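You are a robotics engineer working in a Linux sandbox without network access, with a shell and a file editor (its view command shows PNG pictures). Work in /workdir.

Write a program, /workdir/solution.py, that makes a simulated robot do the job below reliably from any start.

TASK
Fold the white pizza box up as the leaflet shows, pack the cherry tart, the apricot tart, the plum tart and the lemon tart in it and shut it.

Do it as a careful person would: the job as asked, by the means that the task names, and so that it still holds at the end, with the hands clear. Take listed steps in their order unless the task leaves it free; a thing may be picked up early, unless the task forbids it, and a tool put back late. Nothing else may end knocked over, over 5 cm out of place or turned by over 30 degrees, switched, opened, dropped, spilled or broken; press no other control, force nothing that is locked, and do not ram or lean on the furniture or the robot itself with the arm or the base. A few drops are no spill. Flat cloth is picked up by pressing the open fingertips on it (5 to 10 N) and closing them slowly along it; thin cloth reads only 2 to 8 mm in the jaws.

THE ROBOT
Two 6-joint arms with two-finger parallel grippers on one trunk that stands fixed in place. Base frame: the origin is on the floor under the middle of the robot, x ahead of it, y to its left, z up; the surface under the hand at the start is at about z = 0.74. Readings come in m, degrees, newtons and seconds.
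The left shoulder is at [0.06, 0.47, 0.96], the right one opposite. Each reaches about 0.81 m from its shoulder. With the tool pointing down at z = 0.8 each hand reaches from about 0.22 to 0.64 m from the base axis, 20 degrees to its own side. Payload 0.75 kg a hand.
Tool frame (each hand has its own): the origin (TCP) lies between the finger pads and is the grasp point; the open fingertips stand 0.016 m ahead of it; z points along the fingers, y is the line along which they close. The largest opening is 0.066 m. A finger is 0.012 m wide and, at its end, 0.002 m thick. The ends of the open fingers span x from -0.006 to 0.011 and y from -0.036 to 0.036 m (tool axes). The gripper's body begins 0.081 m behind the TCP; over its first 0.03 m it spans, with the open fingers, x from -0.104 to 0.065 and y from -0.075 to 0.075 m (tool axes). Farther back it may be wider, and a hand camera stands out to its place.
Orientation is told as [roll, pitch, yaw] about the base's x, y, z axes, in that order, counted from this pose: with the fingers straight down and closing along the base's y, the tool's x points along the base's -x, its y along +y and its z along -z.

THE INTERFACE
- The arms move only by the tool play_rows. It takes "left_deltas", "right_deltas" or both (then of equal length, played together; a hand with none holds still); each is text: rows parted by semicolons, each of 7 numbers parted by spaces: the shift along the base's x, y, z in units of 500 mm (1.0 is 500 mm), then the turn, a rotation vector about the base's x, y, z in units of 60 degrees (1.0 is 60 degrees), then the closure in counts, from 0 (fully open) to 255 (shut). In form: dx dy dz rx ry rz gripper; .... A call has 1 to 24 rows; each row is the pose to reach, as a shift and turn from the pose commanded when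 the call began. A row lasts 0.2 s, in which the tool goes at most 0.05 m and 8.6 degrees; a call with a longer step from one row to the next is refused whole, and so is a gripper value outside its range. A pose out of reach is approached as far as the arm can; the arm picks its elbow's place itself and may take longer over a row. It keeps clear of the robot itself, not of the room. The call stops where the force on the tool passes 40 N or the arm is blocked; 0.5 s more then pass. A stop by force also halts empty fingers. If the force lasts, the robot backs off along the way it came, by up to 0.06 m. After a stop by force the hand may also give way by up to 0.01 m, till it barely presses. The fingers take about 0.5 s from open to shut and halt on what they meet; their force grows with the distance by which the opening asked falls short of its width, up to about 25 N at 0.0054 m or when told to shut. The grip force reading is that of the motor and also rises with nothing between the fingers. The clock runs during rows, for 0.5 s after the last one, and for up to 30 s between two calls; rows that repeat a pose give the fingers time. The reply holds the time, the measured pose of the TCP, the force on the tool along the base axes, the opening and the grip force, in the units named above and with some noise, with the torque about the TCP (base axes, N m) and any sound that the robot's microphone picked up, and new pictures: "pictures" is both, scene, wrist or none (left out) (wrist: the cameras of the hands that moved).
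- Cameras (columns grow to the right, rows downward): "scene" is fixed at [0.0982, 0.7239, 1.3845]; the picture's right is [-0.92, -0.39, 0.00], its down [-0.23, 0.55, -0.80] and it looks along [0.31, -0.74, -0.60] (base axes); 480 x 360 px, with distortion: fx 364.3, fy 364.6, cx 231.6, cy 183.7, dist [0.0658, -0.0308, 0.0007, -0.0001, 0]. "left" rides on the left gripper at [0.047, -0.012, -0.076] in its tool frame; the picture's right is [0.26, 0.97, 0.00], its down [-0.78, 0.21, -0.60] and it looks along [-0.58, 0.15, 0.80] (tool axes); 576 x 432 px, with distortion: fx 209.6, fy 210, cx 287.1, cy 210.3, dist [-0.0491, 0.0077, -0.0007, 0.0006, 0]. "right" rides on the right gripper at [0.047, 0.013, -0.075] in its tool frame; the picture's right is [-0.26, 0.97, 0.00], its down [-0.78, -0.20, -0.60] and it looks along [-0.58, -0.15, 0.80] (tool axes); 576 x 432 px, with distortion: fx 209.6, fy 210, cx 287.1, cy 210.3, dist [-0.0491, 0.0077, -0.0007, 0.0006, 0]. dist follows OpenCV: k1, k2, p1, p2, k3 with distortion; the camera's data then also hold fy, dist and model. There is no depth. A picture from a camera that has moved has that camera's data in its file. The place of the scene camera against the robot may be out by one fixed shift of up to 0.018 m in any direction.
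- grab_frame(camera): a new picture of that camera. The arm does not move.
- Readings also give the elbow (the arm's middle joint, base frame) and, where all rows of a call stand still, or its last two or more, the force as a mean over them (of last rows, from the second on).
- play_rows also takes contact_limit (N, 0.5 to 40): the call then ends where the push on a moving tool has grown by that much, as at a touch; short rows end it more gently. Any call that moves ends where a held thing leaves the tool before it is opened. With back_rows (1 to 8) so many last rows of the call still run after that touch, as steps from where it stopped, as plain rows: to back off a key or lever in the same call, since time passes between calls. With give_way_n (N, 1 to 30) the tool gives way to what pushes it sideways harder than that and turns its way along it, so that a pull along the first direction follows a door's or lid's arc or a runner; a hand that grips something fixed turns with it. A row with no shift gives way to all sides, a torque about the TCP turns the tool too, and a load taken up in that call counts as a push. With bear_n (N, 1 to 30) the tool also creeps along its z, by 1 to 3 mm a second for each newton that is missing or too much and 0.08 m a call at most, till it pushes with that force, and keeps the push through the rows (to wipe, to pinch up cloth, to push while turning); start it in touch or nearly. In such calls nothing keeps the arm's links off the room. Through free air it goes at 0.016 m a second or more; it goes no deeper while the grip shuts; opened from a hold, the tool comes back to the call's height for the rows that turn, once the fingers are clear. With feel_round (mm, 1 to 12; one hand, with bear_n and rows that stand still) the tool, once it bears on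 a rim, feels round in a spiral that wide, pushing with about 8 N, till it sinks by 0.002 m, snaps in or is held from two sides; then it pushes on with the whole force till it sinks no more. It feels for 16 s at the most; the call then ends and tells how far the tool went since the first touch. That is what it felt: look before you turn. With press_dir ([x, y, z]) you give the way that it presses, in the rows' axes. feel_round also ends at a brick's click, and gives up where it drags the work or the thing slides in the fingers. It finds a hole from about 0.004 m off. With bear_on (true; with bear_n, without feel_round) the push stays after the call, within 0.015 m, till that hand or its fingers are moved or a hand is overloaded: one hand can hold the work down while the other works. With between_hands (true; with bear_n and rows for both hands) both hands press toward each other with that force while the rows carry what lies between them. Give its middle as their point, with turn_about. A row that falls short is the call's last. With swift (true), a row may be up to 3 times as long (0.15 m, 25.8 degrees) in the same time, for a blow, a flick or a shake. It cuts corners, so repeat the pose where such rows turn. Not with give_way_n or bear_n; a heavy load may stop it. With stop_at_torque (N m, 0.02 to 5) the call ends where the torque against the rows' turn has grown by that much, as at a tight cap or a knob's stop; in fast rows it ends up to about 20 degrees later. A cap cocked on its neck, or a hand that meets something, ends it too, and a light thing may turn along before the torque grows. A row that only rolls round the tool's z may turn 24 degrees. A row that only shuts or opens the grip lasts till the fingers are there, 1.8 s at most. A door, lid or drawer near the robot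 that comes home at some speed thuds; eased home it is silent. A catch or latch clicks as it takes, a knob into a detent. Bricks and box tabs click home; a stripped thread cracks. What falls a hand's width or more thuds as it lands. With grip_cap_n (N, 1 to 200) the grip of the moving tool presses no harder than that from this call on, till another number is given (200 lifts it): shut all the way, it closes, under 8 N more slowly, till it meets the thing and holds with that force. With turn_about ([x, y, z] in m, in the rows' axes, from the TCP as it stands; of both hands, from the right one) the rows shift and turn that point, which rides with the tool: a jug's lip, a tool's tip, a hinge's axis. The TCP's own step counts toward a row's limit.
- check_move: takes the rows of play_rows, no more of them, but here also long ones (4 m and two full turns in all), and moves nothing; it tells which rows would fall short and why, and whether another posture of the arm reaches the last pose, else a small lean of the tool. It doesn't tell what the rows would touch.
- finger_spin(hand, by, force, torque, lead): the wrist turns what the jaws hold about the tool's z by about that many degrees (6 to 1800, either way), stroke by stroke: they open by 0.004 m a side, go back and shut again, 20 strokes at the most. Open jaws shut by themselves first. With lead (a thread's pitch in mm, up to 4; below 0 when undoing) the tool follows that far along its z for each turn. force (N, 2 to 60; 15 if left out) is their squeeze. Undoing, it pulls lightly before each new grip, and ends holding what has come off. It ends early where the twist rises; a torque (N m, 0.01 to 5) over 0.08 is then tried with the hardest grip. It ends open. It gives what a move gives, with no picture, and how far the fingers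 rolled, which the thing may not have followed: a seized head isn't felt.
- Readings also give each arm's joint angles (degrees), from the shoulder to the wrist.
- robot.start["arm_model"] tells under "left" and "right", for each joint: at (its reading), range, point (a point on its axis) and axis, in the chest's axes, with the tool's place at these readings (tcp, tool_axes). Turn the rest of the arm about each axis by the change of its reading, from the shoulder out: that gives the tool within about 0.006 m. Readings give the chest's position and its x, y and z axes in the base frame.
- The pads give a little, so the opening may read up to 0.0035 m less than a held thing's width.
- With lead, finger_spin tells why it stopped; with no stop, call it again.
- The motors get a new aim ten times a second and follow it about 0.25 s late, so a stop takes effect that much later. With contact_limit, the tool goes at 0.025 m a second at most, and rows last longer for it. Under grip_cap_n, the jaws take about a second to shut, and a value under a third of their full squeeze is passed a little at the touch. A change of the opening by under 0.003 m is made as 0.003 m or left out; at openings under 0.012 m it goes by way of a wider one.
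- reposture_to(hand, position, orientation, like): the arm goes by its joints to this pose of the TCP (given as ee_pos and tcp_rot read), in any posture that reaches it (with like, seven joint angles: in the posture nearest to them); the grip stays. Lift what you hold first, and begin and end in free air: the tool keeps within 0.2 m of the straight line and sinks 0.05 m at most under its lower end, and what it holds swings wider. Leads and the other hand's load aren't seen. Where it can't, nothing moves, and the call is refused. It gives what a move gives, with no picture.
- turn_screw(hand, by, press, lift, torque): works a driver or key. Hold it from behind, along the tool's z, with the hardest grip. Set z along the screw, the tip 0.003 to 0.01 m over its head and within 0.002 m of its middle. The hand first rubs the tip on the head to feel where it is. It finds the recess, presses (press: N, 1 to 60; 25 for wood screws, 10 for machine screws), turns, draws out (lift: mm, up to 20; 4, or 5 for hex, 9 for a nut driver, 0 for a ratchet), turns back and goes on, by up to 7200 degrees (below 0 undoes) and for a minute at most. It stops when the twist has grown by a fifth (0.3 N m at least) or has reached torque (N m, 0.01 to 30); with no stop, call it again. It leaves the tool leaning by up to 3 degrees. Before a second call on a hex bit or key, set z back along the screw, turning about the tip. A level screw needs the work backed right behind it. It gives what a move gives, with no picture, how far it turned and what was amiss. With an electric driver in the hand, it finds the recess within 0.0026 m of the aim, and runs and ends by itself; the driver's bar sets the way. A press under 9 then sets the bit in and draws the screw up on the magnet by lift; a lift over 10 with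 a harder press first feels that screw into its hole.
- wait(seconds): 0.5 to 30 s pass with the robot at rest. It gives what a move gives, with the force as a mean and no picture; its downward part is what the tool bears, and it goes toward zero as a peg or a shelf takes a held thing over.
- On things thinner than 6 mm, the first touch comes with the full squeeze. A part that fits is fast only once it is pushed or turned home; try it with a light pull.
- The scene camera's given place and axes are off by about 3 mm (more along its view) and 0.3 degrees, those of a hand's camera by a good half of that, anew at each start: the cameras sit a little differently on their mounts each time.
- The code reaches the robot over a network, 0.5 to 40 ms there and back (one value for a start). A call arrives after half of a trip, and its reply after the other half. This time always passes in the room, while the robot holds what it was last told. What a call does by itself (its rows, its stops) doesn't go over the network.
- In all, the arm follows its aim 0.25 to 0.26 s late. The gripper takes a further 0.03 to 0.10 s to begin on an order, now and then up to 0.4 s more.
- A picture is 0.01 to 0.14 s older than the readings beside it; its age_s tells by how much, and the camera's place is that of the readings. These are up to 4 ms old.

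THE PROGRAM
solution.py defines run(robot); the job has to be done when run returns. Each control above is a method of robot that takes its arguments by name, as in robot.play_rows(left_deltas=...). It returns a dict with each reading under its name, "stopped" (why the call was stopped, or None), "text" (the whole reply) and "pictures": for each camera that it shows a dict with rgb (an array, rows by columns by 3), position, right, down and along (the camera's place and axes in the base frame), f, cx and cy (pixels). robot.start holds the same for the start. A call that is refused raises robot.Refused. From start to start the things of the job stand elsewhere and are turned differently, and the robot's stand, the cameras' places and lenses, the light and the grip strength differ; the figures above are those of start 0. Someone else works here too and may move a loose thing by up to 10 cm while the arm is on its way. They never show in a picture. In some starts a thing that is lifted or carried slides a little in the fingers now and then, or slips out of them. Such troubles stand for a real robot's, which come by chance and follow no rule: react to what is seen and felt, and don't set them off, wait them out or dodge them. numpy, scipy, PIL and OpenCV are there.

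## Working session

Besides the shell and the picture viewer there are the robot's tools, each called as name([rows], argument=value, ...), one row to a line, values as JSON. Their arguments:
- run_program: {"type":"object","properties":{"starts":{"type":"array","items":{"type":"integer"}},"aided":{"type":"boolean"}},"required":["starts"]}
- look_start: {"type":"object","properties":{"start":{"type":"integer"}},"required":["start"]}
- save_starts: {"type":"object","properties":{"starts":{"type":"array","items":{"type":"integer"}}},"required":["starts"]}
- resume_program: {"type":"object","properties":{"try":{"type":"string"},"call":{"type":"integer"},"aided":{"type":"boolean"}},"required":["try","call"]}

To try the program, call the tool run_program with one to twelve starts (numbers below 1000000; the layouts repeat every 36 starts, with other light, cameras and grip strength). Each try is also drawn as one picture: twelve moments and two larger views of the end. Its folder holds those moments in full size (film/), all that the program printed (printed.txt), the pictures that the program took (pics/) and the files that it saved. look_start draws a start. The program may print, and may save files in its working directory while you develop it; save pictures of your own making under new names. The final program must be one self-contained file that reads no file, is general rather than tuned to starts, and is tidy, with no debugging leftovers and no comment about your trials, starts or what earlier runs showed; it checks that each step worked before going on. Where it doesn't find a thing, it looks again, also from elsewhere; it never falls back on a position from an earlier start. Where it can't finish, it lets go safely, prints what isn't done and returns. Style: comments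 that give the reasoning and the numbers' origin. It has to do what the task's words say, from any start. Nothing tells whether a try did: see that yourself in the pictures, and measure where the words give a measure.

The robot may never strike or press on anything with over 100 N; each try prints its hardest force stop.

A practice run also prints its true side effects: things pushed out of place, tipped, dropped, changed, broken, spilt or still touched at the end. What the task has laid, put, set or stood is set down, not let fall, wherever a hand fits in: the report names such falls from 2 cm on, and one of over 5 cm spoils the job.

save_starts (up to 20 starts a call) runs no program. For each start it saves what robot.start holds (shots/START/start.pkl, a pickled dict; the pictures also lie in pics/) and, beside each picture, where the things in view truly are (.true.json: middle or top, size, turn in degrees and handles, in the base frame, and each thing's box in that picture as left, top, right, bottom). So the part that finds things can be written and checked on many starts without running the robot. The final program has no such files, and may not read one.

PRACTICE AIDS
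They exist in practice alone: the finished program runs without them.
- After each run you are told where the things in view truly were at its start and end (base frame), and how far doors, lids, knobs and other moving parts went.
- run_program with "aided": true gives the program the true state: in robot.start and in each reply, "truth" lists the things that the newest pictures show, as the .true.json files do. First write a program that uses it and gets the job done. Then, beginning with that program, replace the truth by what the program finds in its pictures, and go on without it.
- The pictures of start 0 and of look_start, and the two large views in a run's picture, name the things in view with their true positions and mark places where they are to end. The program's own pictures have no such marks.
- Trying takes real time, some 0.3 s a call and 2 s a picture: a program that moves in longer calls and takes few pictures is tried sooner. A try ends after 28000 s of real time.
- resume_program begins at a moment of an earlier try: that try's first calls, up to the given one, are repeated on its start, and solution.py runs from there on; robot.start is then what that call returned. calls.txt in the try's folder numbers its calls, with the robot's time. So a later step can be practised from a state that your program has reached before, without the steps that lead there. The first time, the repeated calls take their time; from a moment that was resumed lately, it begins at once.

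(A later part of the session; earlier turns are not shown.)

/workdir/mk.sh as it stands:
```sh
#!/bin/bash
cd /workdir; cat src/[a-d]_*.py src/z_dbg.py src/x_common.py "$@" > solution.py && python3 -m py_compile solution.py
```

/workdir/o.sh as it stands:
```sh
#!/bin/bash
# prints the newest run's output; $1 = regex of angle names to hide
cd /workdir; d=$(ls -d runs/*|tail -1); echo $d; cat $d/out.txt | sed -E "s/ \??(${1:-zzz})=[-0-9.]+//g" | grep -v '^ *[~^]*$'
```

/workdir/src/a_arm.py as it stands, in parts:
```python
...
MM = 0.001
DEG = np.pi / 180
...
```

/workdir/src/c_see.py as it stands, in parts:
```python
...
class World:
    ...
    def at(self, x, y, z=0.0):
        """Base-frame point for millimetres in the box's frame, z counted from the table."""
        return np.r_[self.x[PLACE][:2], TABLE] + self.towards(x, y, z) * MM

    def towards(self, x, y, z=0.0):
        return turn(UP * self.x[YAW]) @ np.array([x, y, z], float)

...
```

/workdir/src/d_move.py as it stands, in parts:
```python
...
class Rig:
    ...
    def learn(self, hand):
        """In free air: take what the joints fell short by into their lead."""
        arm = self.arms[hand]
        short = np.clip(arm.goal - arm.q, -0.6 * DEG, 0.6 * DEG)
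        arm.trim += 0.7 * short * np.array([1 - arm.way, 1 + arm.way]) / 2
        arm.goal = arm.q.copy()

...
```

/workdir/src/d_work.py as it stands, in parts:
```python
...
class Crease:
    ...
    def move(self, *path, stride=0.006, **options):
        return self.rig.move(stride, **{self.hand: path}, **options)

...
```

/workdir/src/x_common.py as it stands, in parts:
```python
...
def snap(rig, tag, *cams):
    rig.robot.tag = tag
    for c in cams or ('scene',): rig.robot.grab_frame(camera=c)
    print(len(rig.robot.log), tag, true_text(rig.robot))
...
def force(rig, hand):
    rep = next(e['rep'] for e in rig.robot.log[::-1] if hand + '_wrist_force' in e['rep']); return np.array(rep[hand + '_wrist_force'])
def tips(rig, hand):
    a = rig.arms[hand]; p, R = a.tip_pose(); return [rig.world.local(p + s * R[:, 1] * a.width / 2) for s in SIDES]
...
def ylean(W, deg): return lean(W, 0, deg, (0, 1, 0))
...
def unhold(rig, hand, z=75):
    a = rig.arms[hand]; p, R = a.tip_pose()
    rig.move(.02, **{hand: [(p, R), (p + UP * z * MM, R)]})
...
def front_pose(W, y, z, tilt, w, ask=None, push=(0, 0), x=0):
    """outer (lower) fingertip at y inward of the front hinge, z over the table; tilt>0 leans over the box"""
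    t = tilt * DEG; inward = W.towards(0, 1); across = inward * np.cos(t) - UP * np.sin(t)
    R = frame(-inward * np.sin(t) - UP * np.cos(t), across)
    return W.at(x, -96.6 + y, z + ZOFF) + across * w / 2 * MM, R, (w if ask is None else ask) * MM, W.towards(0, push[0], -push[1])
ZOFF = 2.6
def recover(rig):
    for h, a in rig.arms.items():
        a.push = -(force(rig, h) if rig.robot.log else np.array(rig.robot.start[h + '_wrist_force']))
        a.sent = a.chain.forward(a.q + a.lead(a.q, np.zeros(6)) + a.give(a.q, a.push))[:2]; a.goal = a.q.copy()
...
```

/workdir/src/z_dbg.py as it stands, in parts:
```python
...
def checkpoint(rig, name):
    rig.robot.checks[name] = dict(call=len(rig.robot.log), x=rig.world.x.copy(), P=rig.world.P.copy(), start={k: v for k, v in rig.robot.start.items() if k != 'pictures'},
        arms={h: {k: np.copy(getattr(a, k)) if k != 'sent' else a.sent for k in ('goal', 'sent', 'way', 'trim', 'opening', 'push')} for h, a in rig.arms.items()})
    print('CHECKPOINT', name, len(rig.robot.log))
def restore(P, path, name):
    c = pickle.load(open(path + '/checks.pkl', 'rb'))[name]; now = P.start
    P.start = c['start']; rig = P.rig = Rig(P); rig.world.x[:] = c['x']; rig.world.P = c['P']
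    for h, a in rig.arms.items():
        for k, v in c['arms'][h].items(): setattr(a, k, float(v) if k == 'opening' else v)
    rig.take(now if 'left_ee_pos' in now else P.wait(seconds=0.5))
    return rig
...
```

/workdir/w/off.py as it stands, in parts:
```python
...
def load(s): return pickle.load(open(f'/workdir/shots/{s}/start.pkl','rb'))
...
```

```bash
cd /workdir; for r in 047 048 049; do echo == $r; cat runs/${r}_start8/out.txt | sed -E "s/ \??(flap|wing.|be.)=[-0-9.]+//g" | cut -c1-260; done; cat src/e29.py
```

```text
== 047
2 sync q0.47 off [0.6 5.2] yaw-0.5 box(407.0 -66.0 741.0 y0.0 t0.0) front=90.5 top=8.1 inner=79.0 side+=92.0 fe+=90.0 side-=82.8 ?fe-=90.6
[array([ -1.3, -97.6,  48. ]), array([ -1.6, -59.7,  61.7])]
s100 e [1.7 4.7] bias [-0.7  0. ] w43.4 [8.  6.1 2. ] g 0.8 | 5 s100 box(406.0 -66.0 741.0 y0.0 t0.0) front=90.2 top=9.8 inner=96.5 side+=90.4 fe+=89.8 side-=81.3 ?fe-=90.6
s112 e [1.  3.8] bias [-0.2  0. ] w40.6 [6.4 4.8 3.2] g 0.7 | 8 s112 box(406.0 -66.0 741.0 y0.0 t0.0) front=90.2 top=11.0 inner=105.5 side+=90.2 fe+=89.7 side-=81.8 ?fe-=90.6
s124 e [-0.3  0.8] bias [-0.3  0. ] w37.8 [5.  4.4 3. ] g 0.6 | 11 s124 box(406.0 -66.0 741.0 y0.0 t0.0) front=90.5 top=13.4 inner=109.2 side+=89.9 fe+=90.0 side-=82.7 ?fe-=90.6
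CHECKPOINT s124 11
12 STOPPED stopped in row 5 (right hand): the held thing left the tool; the commanded pose is now the measured one
s136 e [-0.6 -2.4] bias [-0.7  0. ] w33.2 [-1.3 -2.3  0. ] g 9.3 | 14 s136 box(406.0 -66.0 741.0 y0.0 t0.0) front=90.1 top=10.9 inner=120.1 side+=88.9 fe+=89.7 side-=84.0 ?fe-=90.6
15 STOPPED stopped in row 6 (right hand): the held thing left the tool; the commanded pose is now the measured one
s148 e [-2.  -7.6] bias [-1.6  0. ] w30.4 [-1.5 -0.6 -0.1] g 5.7 | 17 s148 box(407.0 -64.0 741.0 y0.0 t0.0) front=90.5 top=13.6 inner=121.8 side+=88.4 fe+=90.0 side-=85.0 ?fe-=90.6
18 STOPPED stopped in row 3 (right hand): the held thing left the tool; the commanded pose is now the measured one
s160 e [ -3.7 -13.5] bias [-3.5  0. ] w24.5 [-9.2 -9.1  0.1] g 4.4 | 20 s160 box(406.0 -63.0 742.0 y0.0 t0.0) front=90.0 top=15.1 inner=125.1 side+=88.4 fe+=89.6 side-=85.6 ?fe-=90.6
s170 e [ -4.7 -12.3] bias [-5.9  0. ] w17.0 [5.3 7.2 9.5] g 5.5 | 23 s170 box(407.0 -61.0 741.0 y0.0 t0.0) front=90.5 top=35.2 inner=124.9 side+=88.7 fe+=90.0 side-=86.9 ?fe-=90.6
s180 e [ -3.3 -13.6] bias [-7.5  0. ] w11.8 [0.2 3.1 7.8] g 11.6 | 26 s180 box(407.0 -62.0 741.0 y0.0 t0.0) front=90.6 top=52.8 inner=122.4 side+=88.8 fe+=90.0 side-=87.5 ?fe-=90.6
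CHECKPOINT s180 26
pinch e [ -3.4 -12.7] bias [-10.2   0. ] w9.6 [-8.1 -7.6  4.9] g 30.6 | 29 pinch box(407.0 -62.0 741.0 y0.0 t0.0) front=90.6 top=57.9 inner=121.4 side+=88.9 fe+=90.0 side-=87.7 ?fe-=90.6
CHECKPOINT pinched 29
open e [ 10.3 -12.8] bias [-1.9  0. ] w23.2 [-0.9 -0.4  0.5] g 1.9 | 32 open box(407.0 -74.0 742.0 y1.0 t0.0) front=89.5 top=42.2 inner=115.7 side+=86.9 fe+=89.6 side-=86.9 ?fe-=90.6
== 048
[  2.6 -95.   28.9] [  2.5 -85.6  27.4]
[array([ -0.2, -93.5,  27.7]), array([ -0.2, -85.4,  27.6])] 0.0081 [1.9 1.2 0.3] 17.2
3 t0 box(405.0 -62.0 742.0 y0.0 t0.0) front=90.6 top=58.8 inner=120.5 side+=88.9 fe+=90.0 side-=87.8
[array([  0.4, -93.1,  28. ]), array([  0.4, -84.4,  27.1])] 0.0087 [2.7 2.3 0. ] 19.0
5 t6 box(405.0 -61.0 742.0 y0.0 t0.0) front=90.5 top=59.8 inner=119.6 side+=88.9 fe+=90.0 side-=87.9
[array([  0.4, -94.5,  28.9]), array([  0.4, -84.2,  26.9])] 0.0105 [3.  4.1 1.9] 18.4
7 t12 box(406.0 -61.0 742.0 y0.0 t0.0) front=90.5 top=60.2 inner=119.3 back=0.3 side+=88.9 fe+=90.0 side-=87.9
[array([ -0.1, -96.9,  29. ]), array([ -0.2, -84.7,  25.5])] 0.0127 [-5.7 -7.4  2.3] 19.5
9 t17 box(405.0 -61.0 742.0 y0.0 t0.0) front=90.5 top=60.3 inner=119.2 side+=88.9 fe+=90.0 side-=87.9
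[array([  0.8, -98.4,  30. ]), array([  0.7, -84.2,  24.5])] 0.0152 [ -8.8 -12.6   2.1] 19.9
11 t22 box(406.0 -61.0 742.0 y0.0 t0.0) front=90.5 top=60.3 inner=119.2 back=0.3 side+=88.9 fe+=90.0 side-=87.9
[array([  1.7, -99.4,  30.8]), array([  1.6, -83.8,  23.2])] 0.0174 [ 0.  -2.4  3.9] 20.3
13 t27 box(406.0 -60.0 741.0 y0.0 t0.0) front=90.5 top=60.2 inner=119.3 side+=88.9 fe+=90.0 side-=87.9
CHECKPOINT rolled 13
15 open box(408.0 -50.0 741.0 y1.0 t0.0) front=53.3 top=33.5 inner=72.7 side+=79.7 fe+=79.9 side-=79.7 fe-=79.9
18 free box(409.0 -48.0 741.0 y1.0 t0.0) front=51.8 top=33.5 inner=72.7 side+=79.6 fe+=79.3 side-=79.6 ?fe-=79.9
CHECKPOINT free 18
== 049
[  2.6 -95.   28.9] [  2.5 -85.6  27.4]
[array([  1.9, -94.9,  27.2]), array([  1.9, -86.5,  27.1])] 0.0084 [-7.9 -5.9 14.4] 17.6
3 t0 box(406.0 -63.0 742.0 y0.0 t0.0) front=90.5 top=59.4 inner=120.0 back=-0.5 side+=88.9 fe+=90.0 side-=87.8
[array([  1.9, -95.9,  27.1]), array([  1.9, -86.4,  25.8])] 0.0096 [ 8.8 11.1 20.2] 18.7
5 t8 box(406.0 -63.0 741.0 y0.0 t0.0) front=90.5 top=60.2 inner=119.2 side+=88.9 fe+=90.0 side-=87.9
[array([  1.6, -98.9,  27.5]), array([  1.5, -86.4,  24. ])] 0.013 [-1.6  1.3 21.6] 19.0
7 t16 box(406.0 -63.0 741.0 y0.0 t0.0) front=90.5 top=60.4 inner=119.0 side+=88.9 fe+=90.0 side-=87.9
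[array([   1.4, -102.3,   28.3]), array([  1.4, -86.7,  21.5])] 0.017 [ 1.4  3.9 22.5] 18.8
9 t24 box(406.0 -63.0 741.0 y0.0 t0.0) front=90.5 top=60.5 inner=119.0 side+=88.9 fe+=90.0 side-=87.9
[array([   1.2, -104.8,   29.2]), array([  1.2, -86.8,  19. ])] 0.0208 [ 5.   7.4 26.7] 20.0
11 t30 box(406.0 -63.0 741.0 y0.0 t0.0) front=90.5 top=60.6 inner=118.9 side+=88.9 fe+=90.0 side-=87.9
CHECKPOINT rolled 11
12 STOPPED stopped in row 2 (right hand): the force on the tool passed its limit at 40 N (the readings are from after the stop); the commanded pose is now the measured one
13 open box(406.0 -73.0 742.0 y0.0 t0.0) front=88.7 top=45.9 inner=109.6 side+=87.7 fe+=89.5 side-=87.6
16 free box(409.0 -50.0 741.0 y0.0 t0.0) front=50.6 top=32.0 inner=70.1 side+=79.6 fe+=78.9 side-=79.6 fe-=78.9
CHECKPOINT free 16
def experiment(P):
    rig = restore(P, '/workdir/runs/047_start8', 'pinched'); W = rig.world; a = rig.arms['right']
    recover(rig); unhold(rig, 'left', 70)
    o, i = tips(rig, 'right'); print(o, i)
    corner = np.array([o[1] + 96.6, 49.]); depth = 49 - (o[2] - ZOFF)
    def pose(t, N):
        s, c = np.sin(t * DEG), np.cos(t * DEG); h = (depth + 9.6 * s) / c; w = 9.6 * c + h * s
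        return front_pose(W, corner[0] - depth * s, corner[1] - depth * c, t, w, 0, (0, N))
    for t, N in ((0, 8), (8, 12), (16, 16), (24, 18), (30, 20)):
        try: rig.move(.004, right=[pose(t, N)], grip_cap_n=22)
        except Halted: recover(rig)
        print(tips(rig, 'right'), a.width, force(rig, 'right'), P.log[-1]['rep']['right_finger_force']); snap(rig, f't{t}', 'right')
    checkpoint(rig, 'rolled')
    p = pose(30, 0)
    try: rig.move(.004, right=[(p[0], p[1], .05)] * 4)
    except Halted: recover(rig)
    snap(rig, 'open', 'right')
    unhold(rig, 'right', 70); snap(rig, 'free', 'right', 'left')
    checkpoint(rig, 'free')
```

```bash
cd /workdir; python3 -c "
import json
t=json.load(open('shots/8/pics/000_scene.true.json')) if __import__('os').path.exists('shots/8/pics/000_scene.true.json') else None
print(json.dumps(t)[:5000])
"; ls shots/8 shots/8/pics; ls w | head -100
```

```text
{"time_s": 0.0, "things": [{"name": "white pizza box", "centre": [0.41, -0.125, 0.741], "size": [0.183, 0.193, 0.003], "yaw": -2.0, "tilt": 0, "foot_top_z": [0.74, 0.743], "box": [210, 150, 270, 188]}, {"name": "cherry tart", "centre": [0.361, 0.388, 0.751], "size": [0.056, 0.056, 0.022], "yaw": -47.0, "tilt": 0, "foot_top_z": [0.74, 0.762], "box": [247, 297, 275, 326]}, {"name": "white pizza box inside", "top": [0.41, -0.123, 0.743], "size": [0.156, 0.156], "yaw": -2.0}, {"name": "apricot tart", "centre": [0.45, -0.415, 0.751], "size": [0.056, 0.056, 0.022], "yaw": 57.0, "tilt": 0, "foot_top_z": [0.74, 0.762], "box": [225, 116, 239, 127]}, {"name": "plum tart", "centre": [0.538, 0.393, 0.751], "size": [0.056, 0.056, 0.022], "yaw": 169.0, "tilt": 0, "foot_top_z": [0.74, 0.762], "box": [161, 296, 189, 325]}, {"name": "lemon tart", "centre": [0.56, -0.455, 0.751], "size":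 [0.056, 0.056, 0.022], "yaw": -56.0, "tilt": 0, "foot_top_z": [0.74, 0.762], "box": [198, 111, 212, 121]}, {"name": "white pizza box inner wall", "centre": [0.403, -0.3, 0.741], "handles": [[0.402, -0.316, 0.741]], "moves": "turns", "axis": [-1.0, 0.04, 0.0], "pivot": [0.404, -0.276, 0.741], "now": 0.0, "shut_open": [90.0, 0.0], "box": [219, 135, 267, 144]}, {"name": "white pizza box wall top", "centre": [0.404, -0.273, 0.741], "moves": "turns", "axis": [-1.0, 0.04, 0.0], "pivot": [0.404, -0.27, 0.741], "now": -0.0, "shut_open": [90.0, 0.0], "box": [219, 142, 267, 145]}, {"name": "white pizza box front wall", "centre": [0.405, -0.246, 0.741], "moves": "turns", "axis": [-1.0, 0.04, 0.0], "pivot": [0.406, -0.222, 0.741], "now": -0.0, "shut_open": [90.0, 0.0], "box": [216, 142, 269, 152]}, {"name": "white pizza box right front ear", "centre": [0.52, -0.252, 0.741], "handles": [[0.515, -0.274, 0.741]], "moves": "turns", "axis": [-1.0, 0.04, 0.0], "pivot": [0.522, -0.223, 0.741], "now": -0.0, "shut_open": [90.0, 0.0], "box": [204, 141, 217, 150]}, {"name": "white pizza box left front ear", "centre": [0.289, -0.243, 0.741], "handles": [[0.298, -0.266, 0.741]], "moves": "turns", "axis": [-1.0, 0.04, 0.0], "pivot": [0.29, -0.214, 0.741], "now": -0.0, "shut_open": [90.0, 0.0], "box": [269, 143, 282, 153]}, {"name": "white pizza box left back ear", "centre": [0.299, -0.001, 0.741], "handles": [[0.309, 0.02, 0.741]], "moves": "turns", "axis": [1.0, -0.04, 0.0], "pivot": [0.297, -0.027, 0.741], "now": 0.0, "shut_open": [90.0, 0.0], "box": [270, 187, 285, 200]}, {"name": "white pizza box left lid wing", "centre": [0.313, 0.118, 0.741], "handles": [[0.3, 0.13, 0.741]], "moves": "turns", "axis": [0.04, 1.0, 0.0], "pivot": [0.331, 0.114, 0.741], "now": 0.0, "shut_open": [90.0, 0.0], "box":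 [268, 199, 284, 245]}, {"name": "white pizza box back wall", "centre": [0.414, -0.004, 0.741], "moves": "turns", "axis": [1.0, -0.04, 0.0], "pivot": [0.413, -0.028, 0.741], "now": -0.0, "shut_open": [90.0, 0.0], "box": [208, 185, 270, 198]}, {"name": "white pizza box lid", "centre": [0.418, 0.111, 0.741], "moves": "turns", "axis": [1.0, -0.04, 0.0], "pivot": [0.415, 0.019, 0.741], "now": 0.0, "shut_open": [90.0, 0.0], "box": [200, 195, 269, 246]}, {"name": "white pizza box right side", "centre": [0.525, -0.129, 0.741], "moves": "turns", "axis": [-0.04, -1.0, 0.0], "pivot": [0.501, -0.128, 0.741], "now": 0.0, "shut_open": [90.0, 0.0], "box": [194, 150, 216, 185]}]}
shots/8:
pics
start.pkl

shots/8/pics:
000_left.json
000_left.png
000_left.true.json
000_right.json
000_right.png
000_right.true.json
000_scene.json
000_scene.png
000_scene.true.json
a.png
b.png
cal.pkl
cam.py
crop.py
dbgview.py
dump.py
err.py
err2.py
fing.py
fit0.py
fit1.py
geo.py
k.py
k2.py
lag.py
lag2.py
left.png
o.txt
off.py
rect.py
right.png
s0_left.png
s0_right.png
s0_scene.png
s14_scene.png
s18_scene.png
scenes0.png
scenes1.png
scenes2.png
stiff.py
stiff2.py
t.png
t1.py
tile.py
tips.py
top.py
wr.pkl
wrench.py
wrench2.py
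```

```bash
cd /workdir; for e in 16 17 18 19 20 21; do echo "--- e$e"; cat src/e$e.py; done; for r in 039 050; do echo == $r; cat runs/${r}_start8/out.txt | sed -E "s/ \??(flap|wing.|be.|fe.|side.)=[-0-9.]+//g" | cut -c1-220; done
```

```text
--- e16
def experiment(P):
    rig = restore(P, '/workdir/runs/026_start8', 'touch'); W = rig.world; a = rig.arms['right']
    s, y = 1, -60
    def pose(tilt, x, z, w, ask, N=0, Pl=0):   # x, z: inner fingertip
        R = frame(W.towards(s * np.sin(tilt * DEG), 0, -np.cos(tilt * DEG)), W.towards(-1, 0, 0)); out = -s * R[:, 1]
        return W.at(s * x, y, z) + out * w * MM / 2, R, ask * MM, W.towards(-s * Pl, 0, -N)
    def relook(z):
        rig.move(stride=.01, right=[pose(-2, 76, z + 20, 66, 66), pose(-2, 76, z, 66, 66)]); rig.learn('right'); W.loosen(6, 2); snap(rig, 'look', 'right'); adopt_truth(rig); print('q', rig.look('right')[0], W.x[PLACE] * 1e3)
    N = 22
    rig.move(stride=.004, right=[pose(-2.6, 80, 14, 66, 66), pose(-2.6, 86.5, 14, 56, 56), pose(-2.6, 86.5, 14, 56, 56)])
    rig.move(stride=.004, right=[pose(-2.6, 86.5, 3, 56, 56)]); z = tips(rig, 'right')[1][2]
    rig.move(stride=.004, right=[pose(-2.6, 86.5, z, 56, 56, N)]); print(tips(rig, 'right'))
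    rig.move(grip_cap_n=8, right=[pose(-2.6, 86.5, z, 56, 0, N)] * 6); print(tips(rig, 'right'), P.log[-1]['rep']['right_finger_force']); snap(rig, 'pinch', 'right')
    for tilt, cap in ((5, 8), (10, 13), (15, 18), (20, 22), (27, 200), (35, 200), (45, 200), (55, 200)):
        x = tips(rig, 'right')[1][0]
        rig.move(stride=.005, grip_cap_n=cap, right=[pose(tilt, x, z, a.width / MM, 0, N)]); print(tilt, tips(rig, 'right'), a.width, P.log[-1]['rep']['right_finger_force'], force(rig, 'right')); snap(rig, f't{tilt}', 'right')
        if a.width < .03: return
    w = a.width / MM
    rig.move(stride=.005, right=[pose(25, x, z, w, 0, N), pose(25, x, z, w, 0, 0)]); snap(rig, 'back', 'right')
    rig.move(grip_cap_n=200, right=[pose(25, x, z + 5, w, 66), pose(25, x, 45, 66, 66)]); snap(rig, 'released', 'right')
    checkpoint(rig, 'half')
    relook(40)
    rig.move(stride=.005, right=[pose(0, 82, 3, 66, 66)]); z = tips(rig, 'right')[1][2]; N = 10
    rig.move(stride=.004, right=[pose(0, 82, z, 66, 66, N)]); print(tips(rig, 'right'))
    for w in (54, 45, 36, 27, 18, 9, 0):
        rig.move(stride=.002, right=[pose((54 - w) / 5, 88, z, w + 3, w, N)]); print(w, tips(rig, 'right'), a.width, P.log[-1]['rep']['right_finger_force'], force(rig, 'right')); snap(rig, f'w{w}', 'right')
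    checkpoint(rig, 'deep')
    for tilt in (25, 40, 50, 55, 60, 64):
        rig.move(stride=.005, right=[pose(tilt, 88, z, 3, 0, N)]); show(rig, 'right', tilt); snap(rig, f't{tilt}', 'right')
    rig.move(stride=.008, right=[pose(0, 88, z, 3, 0, N), pose(0, 88, z, 3, 30), pose(0, 76, 60, 30, 30)]); snap(rig, 'released', 'right')
    checkpoint(rig, 'done')
--- e17
def experiment(P):
    rig = restore(P, '/workdir/runs/026_start8', 'touch'); W = rig.world; a = rig.arms['right']
    s, y, L, X = 1, -60, 48, 91.5
    z0 = tips(rig, 'right')[1][2]
    def pose(tilt, d, w, ask, N=0, dz=0):   # d: inner fingertip from the hinge
        R = frame(W.towards(s * np.sin(tilt * DEG), 0, -np.cos(tilt * DEG)), W.towards(-1, 0, 0)); out = -s * R[:, 1]
        return W.at(s * (X - d), y, z0 + dz) + out * w * MM / 2, R, ask * MM, W.towards(0, 0, -N)
    def rep(tag):
        print(tag, tips(rig, 'right'), 'w%.1f' % (a.width / MM), P.log[-1]['rep']['right_finger_force'], force(rig, 'right')); snap(rig, tag, 'right')
    N = 22
    rig.move(stride=.004, right=[pose(-2.8, 15, 66, 66, 0, 6), pose(-2.8, 3.5, 50, 60, 0, 6), pose(-2.8, 3.5, 50, 60, 0, 6), pose(-2.8, 3.5, 50, 60, 0, 0), pose(-2.8, 3.5, 50, 60, 6, 0)]); rep('touch')
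    rig.move(right=[pose(-2.8, 3.5, 50, 55, 6), pose(-2.8, 3.5, 50, 50, 6), pose(-2.8, 3.5, 50, 50, 6)]); rep('close')
    d = X - tips(rig, 'right')[1][0]
    rig.move(right=[pose(-2.8, d, 50, 50, N)]); rep('press')
    rig.move(grip_cap_n=12, right=[pose(-2.8, d, 50, 0, N)] * 5); rep('pinch')
    for tilt, cap in ((6, 12), (13, 13), (20, 17), (30, 20), (40, 22), (50, 22)):
        d = X - tips(rig, 'right')[1][0]
        rig.move(stride=.005, grip_cap_n=cap, right=[pose(tilt, d, a.width / MM, 0, N)]); rep(f't{tilt}')
        if a.width < .04: return
    checkpoint(rig, 'end')
--- e18
def experiment(P):
    rig = restore(P, '/workdir/runs/034_start8', 'deep'); W = rig.world
    c = Crease(rig, 'right', (91.5, -60), (1, 0), -1); c.level = 5.8
    overbend(c, 1.8, 48)
    sync(rig, 'right', 'scene')
    checkpoint(rig, 'far')
    c = Crease(rig, 'right', (-91.5, -20), (-1, 0), 1); c.level = 5.8
    c.move(c.pose(0, 50, 60, rise=80), c.pose(0, 50, 60, rise=25), stride=.03); rig.learn('right'); sync(rig, 'right')
    first_bite(c, 48); second_bite(c, 48); d = deep_grip(c, 48); overbend(c, d, 48)
    sync(rig, 'right', 'scene')
    checkpoint(rig, 'near')
--- e19
def experiment(P):
    rig = restore(P, '/workdir/runs/036_start8', 'front ears'); W = rig.world
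    rig.move(left=[(W.at(0, 150, 100), ylean(W, -30), 0)])
    drag(rig, (.40, -.045), 0, {'right': (0, -30, 25), 'left': (0, 230, -20)}); sync(rig, 'left', 'right', 'scene')
    hold(rig, 'right', 0, -35, 25)
    for s in SIDES: sweep(rig, 'left', 'back', s, -30)
    unhold(rig, 'right'); sync(rig, 'left', 'right', 'scene')
    checkpoint(rig, 'ears')
    c = Crease(rig, 'right', (0, -144.6), (0, -1), -1); c.level = 5.5
    c.move(c.pose(0, 56, 66, rise=80), c.pose(0, 56, 66, rise=25), stride=.03); rig.learn('right'); sync(rig, 'right')
    first_bite(c, 54)
    checkpoint(rig, 'hem1')
--- e20
def experiment(P):
    rig = restore(P, '/workdir/runs/037_start8', 'ears'); W = rig.world
    rig.move(left=[(W.at(0, 220, 130), ylean(W, -30), 0)])
    c = Crease(rig, 'right', (0, -151.4), (0, -1), -1); c.level = 5.5
    c.move(c.pose(0, 50, 60, rise=80), c.pose(0, 50, 60, rise=25), stride=.03); rig.learn('right'); sync(rig, 'right')
    first_bite(c, 47.6); second_bite(c, 47.6); d = deep_grip(c, 47.6)
    c.move(c.pose(12, 2, 0, 12, d), c.pose(0, 2, 0, 8, d), grip_cap_n=200); crep(c, 'creased')
    hold(rig, 'left', 0, 40, -30, 20)
    def lifted(b, F):
        return front_pose(W, -(54.8 - d) * np.cos(b * DEG), 2.8 + (54.8 - d) * np.sin(b * DEG), max(0, b - 35), 0, 0, (F * np.sin(b * DEG), -F * np.cos(b * DEG)))
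    c.move(*[lifted(b, min(b / 4, 3 + b / 15)) for b in range(0, 61, 10)]); crep(c, 'lifted')
    c.move(*[lifted(b, 0) for b in (45, 27)], stride=.01)
    p = lifted(27, 0); c.move((p[0], p[1], .03), (p[0], p[1], .03), (p[0] + UP * .07, p[1], .03), stride=.015); crep(c, 'free')
    checkpoint(rig, 'lifted')
--- e21
def experiment(P):
    rig = restore(P, '/workdir/runs/039_start8', 'lifted'); W = rig.world
    hp, hR = rig.arms['left'].tip_pose(rig.arms['left'].goal)
    def go(tag, path, stride=.008):
        held = [(hp, hR, 0, -UP * 20 - .5 * (p[3] - UP * p[3][2])) for p in path[-1:]]
        if np.any(path[-1][3]):
            tracks = {'right': rig.track('right', path, stride)}; a = rig.arms['left']
            tracks['left'] = [(a.goal, 0, -UP * 20 - .5 * push * [1, 1, 0]) for _, _, push in tracks['right']]
            rig.play(tracks)
        else: rig.move(stride, right=path)
        print(tag, tips(rig, 'right'), force(rig, 'right'), force(rig, 'left'), P.log[-1]['rep']['right_finger_force']); snap(rig, tag, 'left', 'right')
    go('out', [front_pose(W, -100, 110, -20, 66), front_pose(W, -110, 44, -62, 66)], .02); rig.learn('right')
    go('under', [front_pose(W, -62, 19, -62, 66), front_pose(W, -38, 14, -62, 66)])
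    def arc(b):
        t = b * DEG; F = min(.3 * (b - 26), 4 + .115 * b)
        return front_pose(W, -40 * np.cos(t) - 1.4 * np.sin(t), 1.4 + 40 * np.sin(t) - 1.4 * np.cos(t), -62, 66, None, (F * np.sin(t), -F * np.cos(t)))
    go('arc', [arc(b) for b in range(30, 91, 6)])
    def roll(u): return front_pose(W, -1.4, 41.4, -62 * (1 - u), 52 - 7.5 * u, None, (13 - 8 * u, 10 * u))
    go('over', [roll(0)] * 3 + [roll(u) for u in (.1, .2, .3, .4, .5)])
    go('roll', [roll(u) for u in (.6, .7, .8, .9, 1)])
    checkpoint(rig, 'rolled')
    def down(g):
        u = (g - 18) / 72; g *= DEG; tt = (np.pi / 2 + g) / 2; tilt = 5 * min(1, 3 * u)
        y, z = 6.8 * np.sin(tt) + 40 * np.cos(g) + 1.4 * np.sin(g), 49.4 + 6.8 * np.cos(tt) - 40 * np.sin(g) + 1.4 * np.cos(g)
        return front_pose(W, -1.4, z + (y + 1.4) * np.sin(tilt * DEG), tilt, y + 1.4, y + 1.4 - 2 * u, (5 - 5 * u, 10))
    go('d45', [down(g) for g in (27, 36, 45)], .005)
    go('d70', [down(g) for g in (53, 61, 70)], .005)
    go('d90', [down(g) for g in (77, 84, 90)], .005)
    p = down(90); go('pinch', [(p[0], p[1], 0, p[3])] * 4)
    checkpoint(rig, 'pinched')
    go('open', [(p[0], p[1], .02, p[3] * 0)] * 3)
== 039
3 sync q0.86 off [-1.   6.4] yaw0.4 box(407.0 -63.0 741.0 y0.0 t0.0) top=1.0
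pinch inset 2.4 z 4.7 w49.9 g 11.6 [-7.  -3.7 22.6] | 
a13 inset 2.6 z 5.3 w49.3 g 12.6 [-1.7 -1.1 20.7] | 
a22 inset 2.6 z 5.7 w49.0 g 15.0 [-3.2  0.5 20.2] | 
a28 inset 2.8 z 5.9 w48.4 g 16.9 [-0.6  0.6 17.9] | 
a52 inset -0.1 z 7.6 w42.2 g 17.6 [-7.7 -7.3 18.2] | 12 a52 box(407.0 -61.0 742.0 y0.0 t0.0) top=3.0 inner=52.8
open inset -1.5 z 5.2 w47.7 g 0.0 [ 0.7 -1.2 15.4] | 15 open box(408.0 -62.0 742.0 y0.0 t0.0) front=-0.4 top=-1.2 inner=20.5
pinch inset -2.2 z 4.8 w41.8 g 12.3 [-1.3 -2.8 17.1] | 
b52 inset -1.3 z 10.0 w37.2 g 13.7 [-4.7 -2.3 19.5] | 18 b52 box(408.0 -62.0 742.0 y0.0 t0.0) top=1.5 inner=70.6
open inset -1.2 z 4.9 w45.0 g 0.0 [ 7.1  4.5 19.1] | 21 open box(407.0 -63.0 742.0 y0.0 t0.0) top=-0.5 inner=32.6
deep inset -1.3 z 5.3 w2.5 g 17.5 [ 6.   4.6 19.6] | 23 deep box(407.0 -64.0 742.0 y0.0 t0.0) top=5.4 inner=80.8
creased inset -1.1 z 5.9 w1.9 g 31.4 [7.  4.9 5.9] | 25 creased box(408.0 -64.0 742.0 y0.0 t0.0) top=6.3 inner=82.8
28 hold l tip [-0.4 42.9  5.1] lag [ 0.3  0.3 -0.3] F [-2.8  1.2 17.4] w0.0 q [45. 51. 74. 39. 39. 25.]
lifted inset 33.7 z 56.4 w1.9 g 31.0 [ -6.1 -10.8  -6.7] | 30 lifted box(408.0 -64.0 742.0 y0.0 t0.0) front=67.6 top=2.6 inner=43.6
free inset 20.5 z 102.7 w29.8 g 0.0 [6.7 5.1 1.4] | 33 free box(408.0 -64.0 741.0 y0.0 t0.0) front=28.0 top=1.2 inner=46.3
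CHECKPOINT lifted 33
== 050
3 sync q0.78 off [-1.1  6.4] yaw0.3 box(407.0 -63.0 741.0 y0.0 t0.0) top=1.0
pinch inset 1.7 z 4.8 w56.7 g 8.4 [-1.   0.8 23.2] | 
a13 inset 2.1 z 5.3 w55.8 g 8.3 [ 2.6  2.1 21.4] | 9 a13 box(407.0 -64.0 741.0 y0.0 t0.0) top=9.9 inner=9.3
a22 inset 2.3 z 5.5 w55.2 g 8.1 [-2.1  0.4 22.5] | 11 a22 box(407.0 -64.0 741.0 y0.0 t0.0) top=15.0 inner=14.6
a30 inset 2.1 z 5.9 w54.2 g 8.9 [-4.  -1.2 22.2] | 13 a30 box(407.0 -64.0 741.0 y0.0 t0.0) top=20.8 inner=18.0
a40 inset 0.2 z 6.7 w51.2 g 7.7 [-1.8 -1.8 19.3] | 15 a40 box(407.0 -64.0 741.0 y0.0 t0.0) top=21.5 inner=27.8
a52 inset -3.0 z 6.8 w47.4 g 8.0 [-15.5 -19.1  20.2] | 17 a52 box(407.0 -64.0 742.0 y0.0 t0.0) top=17.0 inner=42.9
CHECKPOINT bite1 17
```

```bash
cd /workdir; cat w/dump.py; cat w/crop.py; python3 - <<'E'
import pickle
for r in ('047_start8','049_start8','050_start8'):
    L=pickle.load(open(f'runs/{r}/log.pkl','rb'))['log']
    print(r,[(i+1,e['tag'],list(e['rep'].get('pictures',{}) or {})) for i,e in enumerate(L) if e['rep'].get('pictures')])
E
```

```text
import sys,pickle,cv2,numpy as np
# dump.py rundir out scale cols  call[:cam] ...   (call numbers as in log.pkl, 1-based; a-b ranges)
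D=pickle.load(open(sys.argv[1]+'/log.pkl','rb')); L=D['log']; out,sc,cols=sys.argv[2],float(sys.argv[3]),int(sys.argv[4]); ims=[]
for a in sys.argv[5:]:
    k,_,cam=a.partition(':'); lo,_,hi=k.partition('-')
    for i in range(int(lo),min(len(L),int(hi or lo))+1):
        for n,c in ((L[i-1]['rep'] if i else D['start']).get('pictures') or {}).items():
            if cam and n[0] not in cam: continue
            im=cv2.resize(c['rgb'][:,:,::-1],(int(576*sc),int(432*sc)),interpolation=cv2.INTER_CUBIC if sc>1 else cv2.INTER_AREA)
            im=(255*(im/255.)**0.75).astype(np.uint8)
            cv2.putText(im,f"{i} {n} {L[i-1].get('tag','')}",(3,14),0,0.5,(0,255,255),1); ims.append(im)
while len(ims)%cols: ims.append(ims[0]*0)
cv2.imwrite(out,np.vstack([np.hstack(ims[i:i+cols]) for i in range(0,len(ims),cols)]))
import sys,pickle,cv2,numpy as np
# crop.py out x0 y0 x1 y1 scale cols  rundir:call,call ...
out=sys.argv[1]; x0,y0,x1,y1=map(int,sys.argv[2:6]); sc=float(sys.argv[6]); cols=int(sys.argv[7]); ims=[]
for a in sys.argv[8:]:
    d,_,ks=a.partition(':'); L=pickle.load(open('runs/'+d+'/log.pkl','rb'))['log']
    for k in ks.split(','):
        for n,c in L[int(k)-1]['rep']['pictures'].items():
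            im=cv2.resize(c['rgb'][y0:y1,x0:x1,::-1],None,fx=sc,fy=sc,interpolation=cv2.INTER_CUBIC); im=(255*(im/255.)**0.6).astype(np.uint8)
            cv2.putText(im,f"{d[:3]} {k} {L[int(k)-1].get('tag','')}",(3,14),0,0.5,(0,255,255),1); ims.append(im)
while len(ims)%cols: ims.append(ims[0]*0)
cv2.imwrite(out,np.vstack([np.hstack(ims[i:i+cols]) for i in range(0,len(ims),cols)]))
047_start8 [(1, '', ['right']), (2, '', ['left']), (4, 's100', ['left']), (5, 's100', ['right']), (7, 's112', ['left']), (8, 's112', ['right']), (10, 's124', ['left']), (11, 's124', ['right']), (13, 's136', ['left']), (14, 's136', ['right']), (16, 's148', ['left']), (17, 's148', ['right']), (19, 's160', ['left']), (20, 's160', ['right']), (22, 's170', ['left']), (23, 's170', ['right']), (25, 's180', ['left']), (26, 's180', ['right']), (28, 'pinch', ['left']), (29, 'pinch', ['right']), (31, 'open', ['left']), (32, 'open', ['right'])]
049_start8 [(3, 't0', ['right']), (5, 't8', ['right']), (7, 't16', ['right']), (9, 't24', ['right']), (11, 't30', ['right']), (13, 'open', ['right']), (15, 'free', ['right']), (16, 'free', ['left'])]
050_start8 [(3, '', ['right']), (9, 'a13', ['right']), (11, 'a22', ['right']), (13, 'a30', ['right']), (15, 'a40', ['right']), (17, 'a52', ['right'])]
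```

```bash
cd /workdir; python3 w/dump.py runs/047_start8 w/a.png 1.4 2 28 29 31 32
```

```text
(no output)
```

View /workdir/w/a.png

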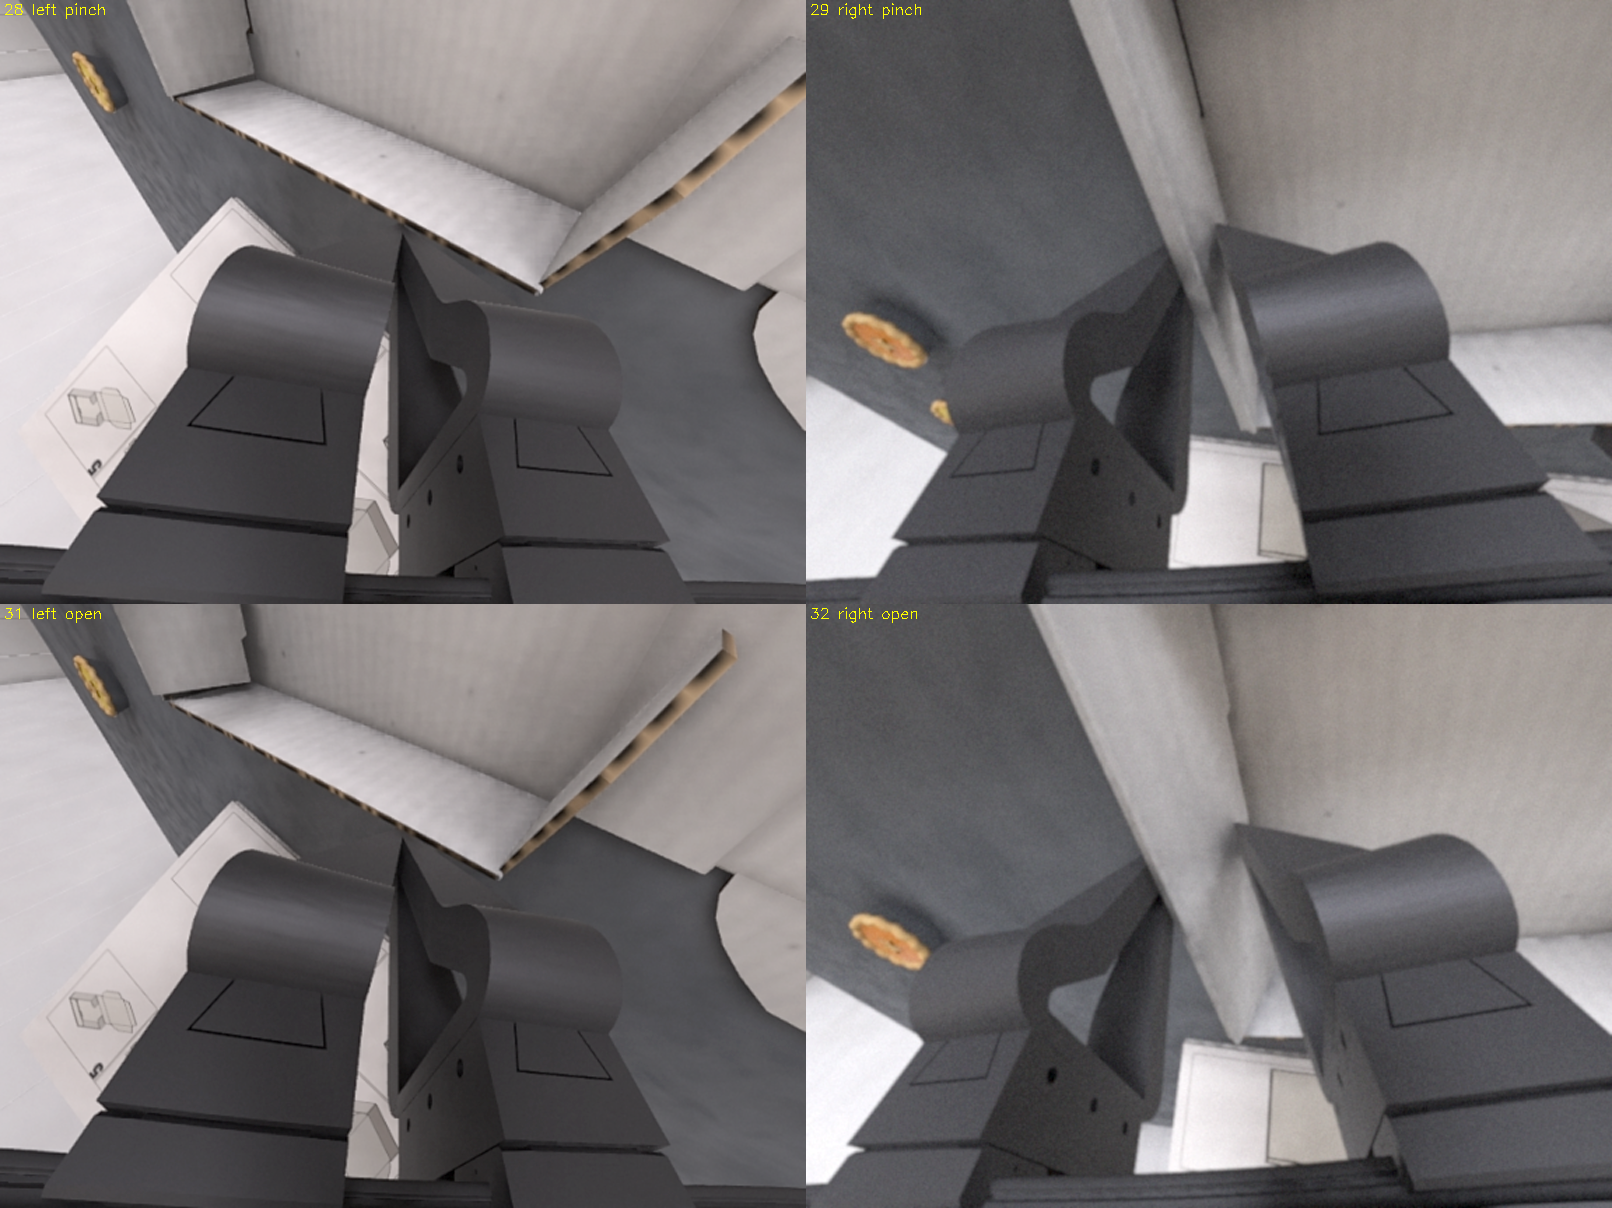

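```bash
cd /workdir; cat > src/e31.py <<'E'
def experiment(P):
    rig = restore(P, '/workdir/runs/047_start8', 'pinched'); W = rig.world; a = rig.arms['right']
    recover(rig); unhold(rig, 'left', 70)
    o, i = tips(rig, 'right'); print(o, i)
    corner = np.array([o[1] + 96.6, 49.]); depth = 49 - (o[2] - ZOFF)
    def pose(t, N):
        s, c = np.sin(t * DEG), np.cos(t * DEG); h = (depth + 9.6 * s) / c; w = 9.6 * c + h * s
        return front_pose(W, corner[0] - depth * s, corner[1] - depth * c, t, w, 0, (0, N))
    def go(tag, stride=.004, **kw):
        try: rig.move(stride, **kw)
        except Halted: recover(rig)
        print(tips(rig, 'right'), '%.1f' % (a.width / MM), force(rig, 'right'), force(rig, 'left'), P.log[-1]['rep']['right_finger_force']); snap(rig, tag, 'right')
    go('t0', right=[pose(0, 12)], grip_cap_n=14)
    R = ylean(W, -30)
    rig.move(.03, left=[(W.at(-130, 30, 100), R, 0), (W.at(-125, 30, 40), R, 0)]); rig.learn('left')
    for x, f in ((-99, 3), (-97, 8), (-96, 14)):
        go('near', .006, left=[(W.at(x, 30, 40), R, 0, W.towards(f, 0))])
    for t, N in ((8, 12), (16, 14), (24, 14)):
        go(f't{t}', right=[pose(t, N)], grip_cap_n=20)
    checkpoint(rig, 'rolled')
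    for cap in (12, 8, 6, 4, 3, 2):
        go(f'cap{cap}', right=[pose(24, 14)] * 3, grip_cap_n=cap)
E
./mk.sh src/e31.py
```

```text
(no output)
```

resume_program(try="047_start8", call=249, aided=true)

```text
start 8: the program ran to its end; ended at 341 s after 28 calls; force stops 0; side effects: tart box front is still touched; tart box inner is still touched; tart box left side is still touched; picture: runs/051_start8/film.png
truly, at the start (base frame, m): white pizza box middle [0.41, -0.125, 0.741], turned -2.0 degrees; cherry tart middle [0.361, 0.388, 0.751], turned -47.0 degrees; white pizza box inside top [0.41, -0.123, 0.743], turned -2.0 degrees; apricot tart middle [0.45, -0.415, 0.751], turned 57.0 degrees; plum tart middle [0.538, 0.393, 0.751], turned 169.0 degrees; lemon tart middle [0.56, -0.455, 0.751], turned -56.0 degrees; white pizza box inner wall middle [0.403, -0.3, 0.741], turned to 0.0 degrees (shut 90.0, open 0.0); white pizza box wall top middle [0.404, -0.273, 0.741], turned to -0.0 degrees (shut 90.0, open 0.0); white pizza box front wall middle [0.405, -0.246, 0.741], turned to -0.0 degrees (shut 90.0, open 0.0); white pizza box right front ear middle [0.52, -0.252, 0.741], turned to -0.0 degrees (shut 90.0, open 0.0); white pizza box left front ear middle [0.289, -0.243, 0.741], turned to -0.0 degrees (shut 90.0, open 0.0); white pizza box left back ear middle [0.299, -0.001, 0.741], turned to 0.0 degrees (shut 90.0, open 0.0); white pizza box left lid wing middle [0.313, 0.118, 0.741], turned to 0.0 degrees (shut 90.0, open 0.0); white pizza box back wall middle [0.414, -0.004, 0.741], turned to -0.0 degrees (shut 90.0, open 0.0); white pizza box lid middle [0.418, 0.111, 0.741], turned to 0.0 degrees (shut 90.0, open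 0.0); white pizza box right side middle [0.525, -0.129, 0.741], turned to 0.0 degrees (shut 90.0, open 0.0)
truly, at the end (base frame, m): white pizza box middle [0.422, -0.07, 0.741], turned -7.0 degrees; cherry tart middle [0.361, 0.388, 0.751], turned -47.0 degrees; white pizza box inside top [0.422, -0.068, 0.743], turned -7.0 degrees; apricot tart middle [0.45, -0.415, 0.751], turned 57.0 degrees; plum tart middle [0.538, 0.393, 0.751], turned 169.0 degrees; lemon tart middle [0.56, -0.455, 0.751], turned -56.0 degrees; white pizza box inner wall middle [0.411, -0.16, 0.769], turned to 118.1 degrees (shut 90.0, open 0.0); white pizza box front wall middle [0.41, -0.166, 0.766], turned to 90.5 degrees (shut 90.0, open 0.0); white pizza box wall top middle [0.41, -0.162, 0.791], turned to 61.5 degrees (shut 90.0, open 0.0); white pizza box right front ear middle [0.473, -0.17, 0.766], turned to 90.0 degrees (shut 90.0, open 0.0); white pizza box left back ear middle [0.37, 0.037, 0.765], turned to 74.7 degrees (shut 90.0, open 0.0); white pizza box right side middle [0.513, -0.082, 0.766], turned to 88.9 degrees (shut 90.0, open 0.0); white pizza box back wall middle [0.437, 0.05, 0.741], turned to 0.0 degrees (shut 90.0, open 0.0); white pizza box right back ear middle [0.5, 0.022, 0.766], turned to 73.0 degrees (shut 90.0, open 0.0); white pizza box left lid wing middle [0.346, 0.181, 0.742], turned to 0.2 degrees (shut 90.0, open 0.0); white pizza box lid middle [0.451, 0.164, 0.741], turned to -0.0 degrees (shut 90.0, open 0.0)
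truly, parts that move: white pizza box inner wall turns from 90 (shut) to 0 (open) degrees: 0 at the start, 0 to 121.4 on the way, 118.1 at the end; white pizza box wall top turns from 90 (shut) to 0 (open) degrees: -0 at the start, -0 to 61.5 on the way, 61.5 at the end; white pizza box front wall turns from 90 (shut) to 0 (open) degrees: -0 at the start, -0 to 90.6 on the way, 90.5 at the end; white pizza box right front ear turns from 90 (shut) to 0 (open) degrees: -0 at the start, -0 to 90 on the way, 90 at the end; white pizza box left front ear turns from 90 (shut) to 0 (open) degrees: -0 at the start, -0 to -0 on the way, -0 at the end; white pizza box left back ear turns from 90 (shut) to 0 (open) degrees: 0 at the start, 0 to 74.7 on the way, 74.7 at the end; white pizza box left lid wing turns from 90 (shut) to 0 (open) degrees: 0 at the start, 0 to 0.2 on the way, 0.2 at the end; white pizza box back wall turns from 90 (shut) to 0 (open) degrees: -0 at the start, -1.1 to 0.2 on the way, 0 at the end
```

```bash
cd /workdir; ./o.sh 'flap|wing.|be.'
```

```text
runs/051_start8
[  2.6 -95.1  28.9] [  2.5 -85.7  27.4]
[array([  1.9, -94.6,  26.9]), array([  1.8, -86.2,  26.9])] 8.4 [-1.4  0.1 17.1] [ 3.8 -3.4 -2. ] 12.3
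3 t0 box(406.0 -63.0 742.0 y0.0 t0.0) front=90.5 top=59.8 inner=119.6 back=-0.5 side+=88.9 fe+=90.0 side-=87.8
[array([  2.4, -96.1,  26.1]), array([  2.4, -87.7,  26.1])] 8.4 [-3.2 -1.3 17.1] [-5.7  5.2  0.5] 12.1
6 near box(408.0 -65.0 742.0 y0.0 t0.0) front=90.5 top=60.7 inner=118.8 side+=88.9 fe+=90.0 side-=88.0
[array([  3.8, -98.4,  25.8]), array([  3.9, -90. ,  25.7])] 8.4 [-1.2 -4.5 16.7] [-15.7  14.9  -0.8] 12.5
8 near box(413.0 -67.0 742.0 y-3.0 t0.0) front=90.5 top=60.8 inner=118.7 side+=88.9 fe+=90.0 side-=88.3
[array([   5.6, -101. ,   25.2]), array([  5.7, -92. ,  25.1])] 9.0 [-1.3 -3.5 17.4] [-3.8  0.  -2.8] 14.3
10 near box(421.0 -69.0 743.0 y-6.0 t1.0) front=90.5 top=60.9 inner=118.6 back=-1.1 side+=88.9 fe+=90.0 side-=89.9
[array([   5.4, -101.9,   25.1]), array([  5.7, -91.8,  23.7])] 10.2 [ 1.6 -1.2 15.6] [-4.6  0.3 -3.9] 19.3
12 t8 box(421.0 -69.0 741.0 y-7.0 t0.0) front=90.5 top=61.1 inner=118.4 side+=88.9 fe+=90.0 side-=90.3
[array([   5.2, -105.4,   25.5]), array([  5.8, -91.7,  21.5])] 14.3 [ 5.3  3.4 18.5] [-4.3  0.3 -3.2] 20.7
14 t16 box(421.0 -69.0 741.0 y-7.0 t0.0) front=90.5 top=61.4 inner=118.1 side+=88.9 fe+=90.0 side-=90.4
[array([   5. , -109. ,   26.6]), array([  5.7, -91.8,  18.9])] 18.9 [ 1.9  0.9 17.7] [-4.3 -0.5 -3.1] 18.5
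16 t24 box(421.0 -69.0 741.0 y-7.0 t0.0) front=90.5 top=61.5 inner=118.1 side+=88.9 fe+=90.0 side-=90.5
CHECKPOINT rolled 16
[array([   5. , -109.2,   26.6]), array([  5.8, -91.7,  18.7])] 19.2 [10.3  9.5 16.3] [-3.9 -0.2 -3.3] 13.3
18 cap12 box(421.0 -69.0 741.0 y-7.0 t0.0) front=90.5 top=61.5 inner=118.0 side+=88.9 fe+=90.0 side-=90.7
[array([   5.1, -109.5,   26.6]), array([  5.6, -91.7,  18.6])] 19.5 [ 9.8  7.8 16.7] [-3.  -0.9 -2. ] 11.0
20 cap8 box(421.0 -69.0 741.0 y-7.0 t0.0) front=90.5 top=61.5 inner=118.0 side+=88.9 fe+=90.0 side-=91.2
[array([   4.8, -109.8,   25.9]), array([  5.2, -91.5,  17.6])] 20.1 [ 5.4  3.5 13.8] [-3.7 -0.4 -2.6] 8.0
22 cap6 box(421.0 -69.0 741.0 y-7.0 t0.0) front=90.5 top=61.5 inner=118.0 side+=88.9 fe+=90.0 side-=91.9
[array([   3.9, -110.7,   24.7]), array([  4.4, -91.5,  15.9])] 21.1 [ 8.8  8.2 12.1] [-4.  -1.3 -1.7] 6.0
24 cap4 box(421.0 -69.0 741.0 y-7.0 t0.0) front=90.5 top=61.5 inner=118.0 side+=88.9 fe+=90.0 side-=91.9
[array([   2.5, -111.9,   21.8]), array([  3. , -91.6,  12.6])] 22.3 [ 6.   3.5 10.3] [-1.6 -1.5 -2.2] 4.0
26 cap3 box(422.0 -70.0 741.0 y-7.0 t0.0) front=90.5 top=61.5 inner=118.0 side+=88.9 fe+=90.0 side-=91.9
[array([   1. , -113.1,   19.9]), array([  1.3, -91.7,  10. ])] 23.6 [ 1.  -1.6  9.7] [ 0.  -4.2 -2.5] 3.7
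28 cap2 box(422.0 -70.0 741.0 y-7.0 t0.0) front=90.5 top=61.5 inner=118.1 side+=88.9 fe+=90.0 side-=91.9
```

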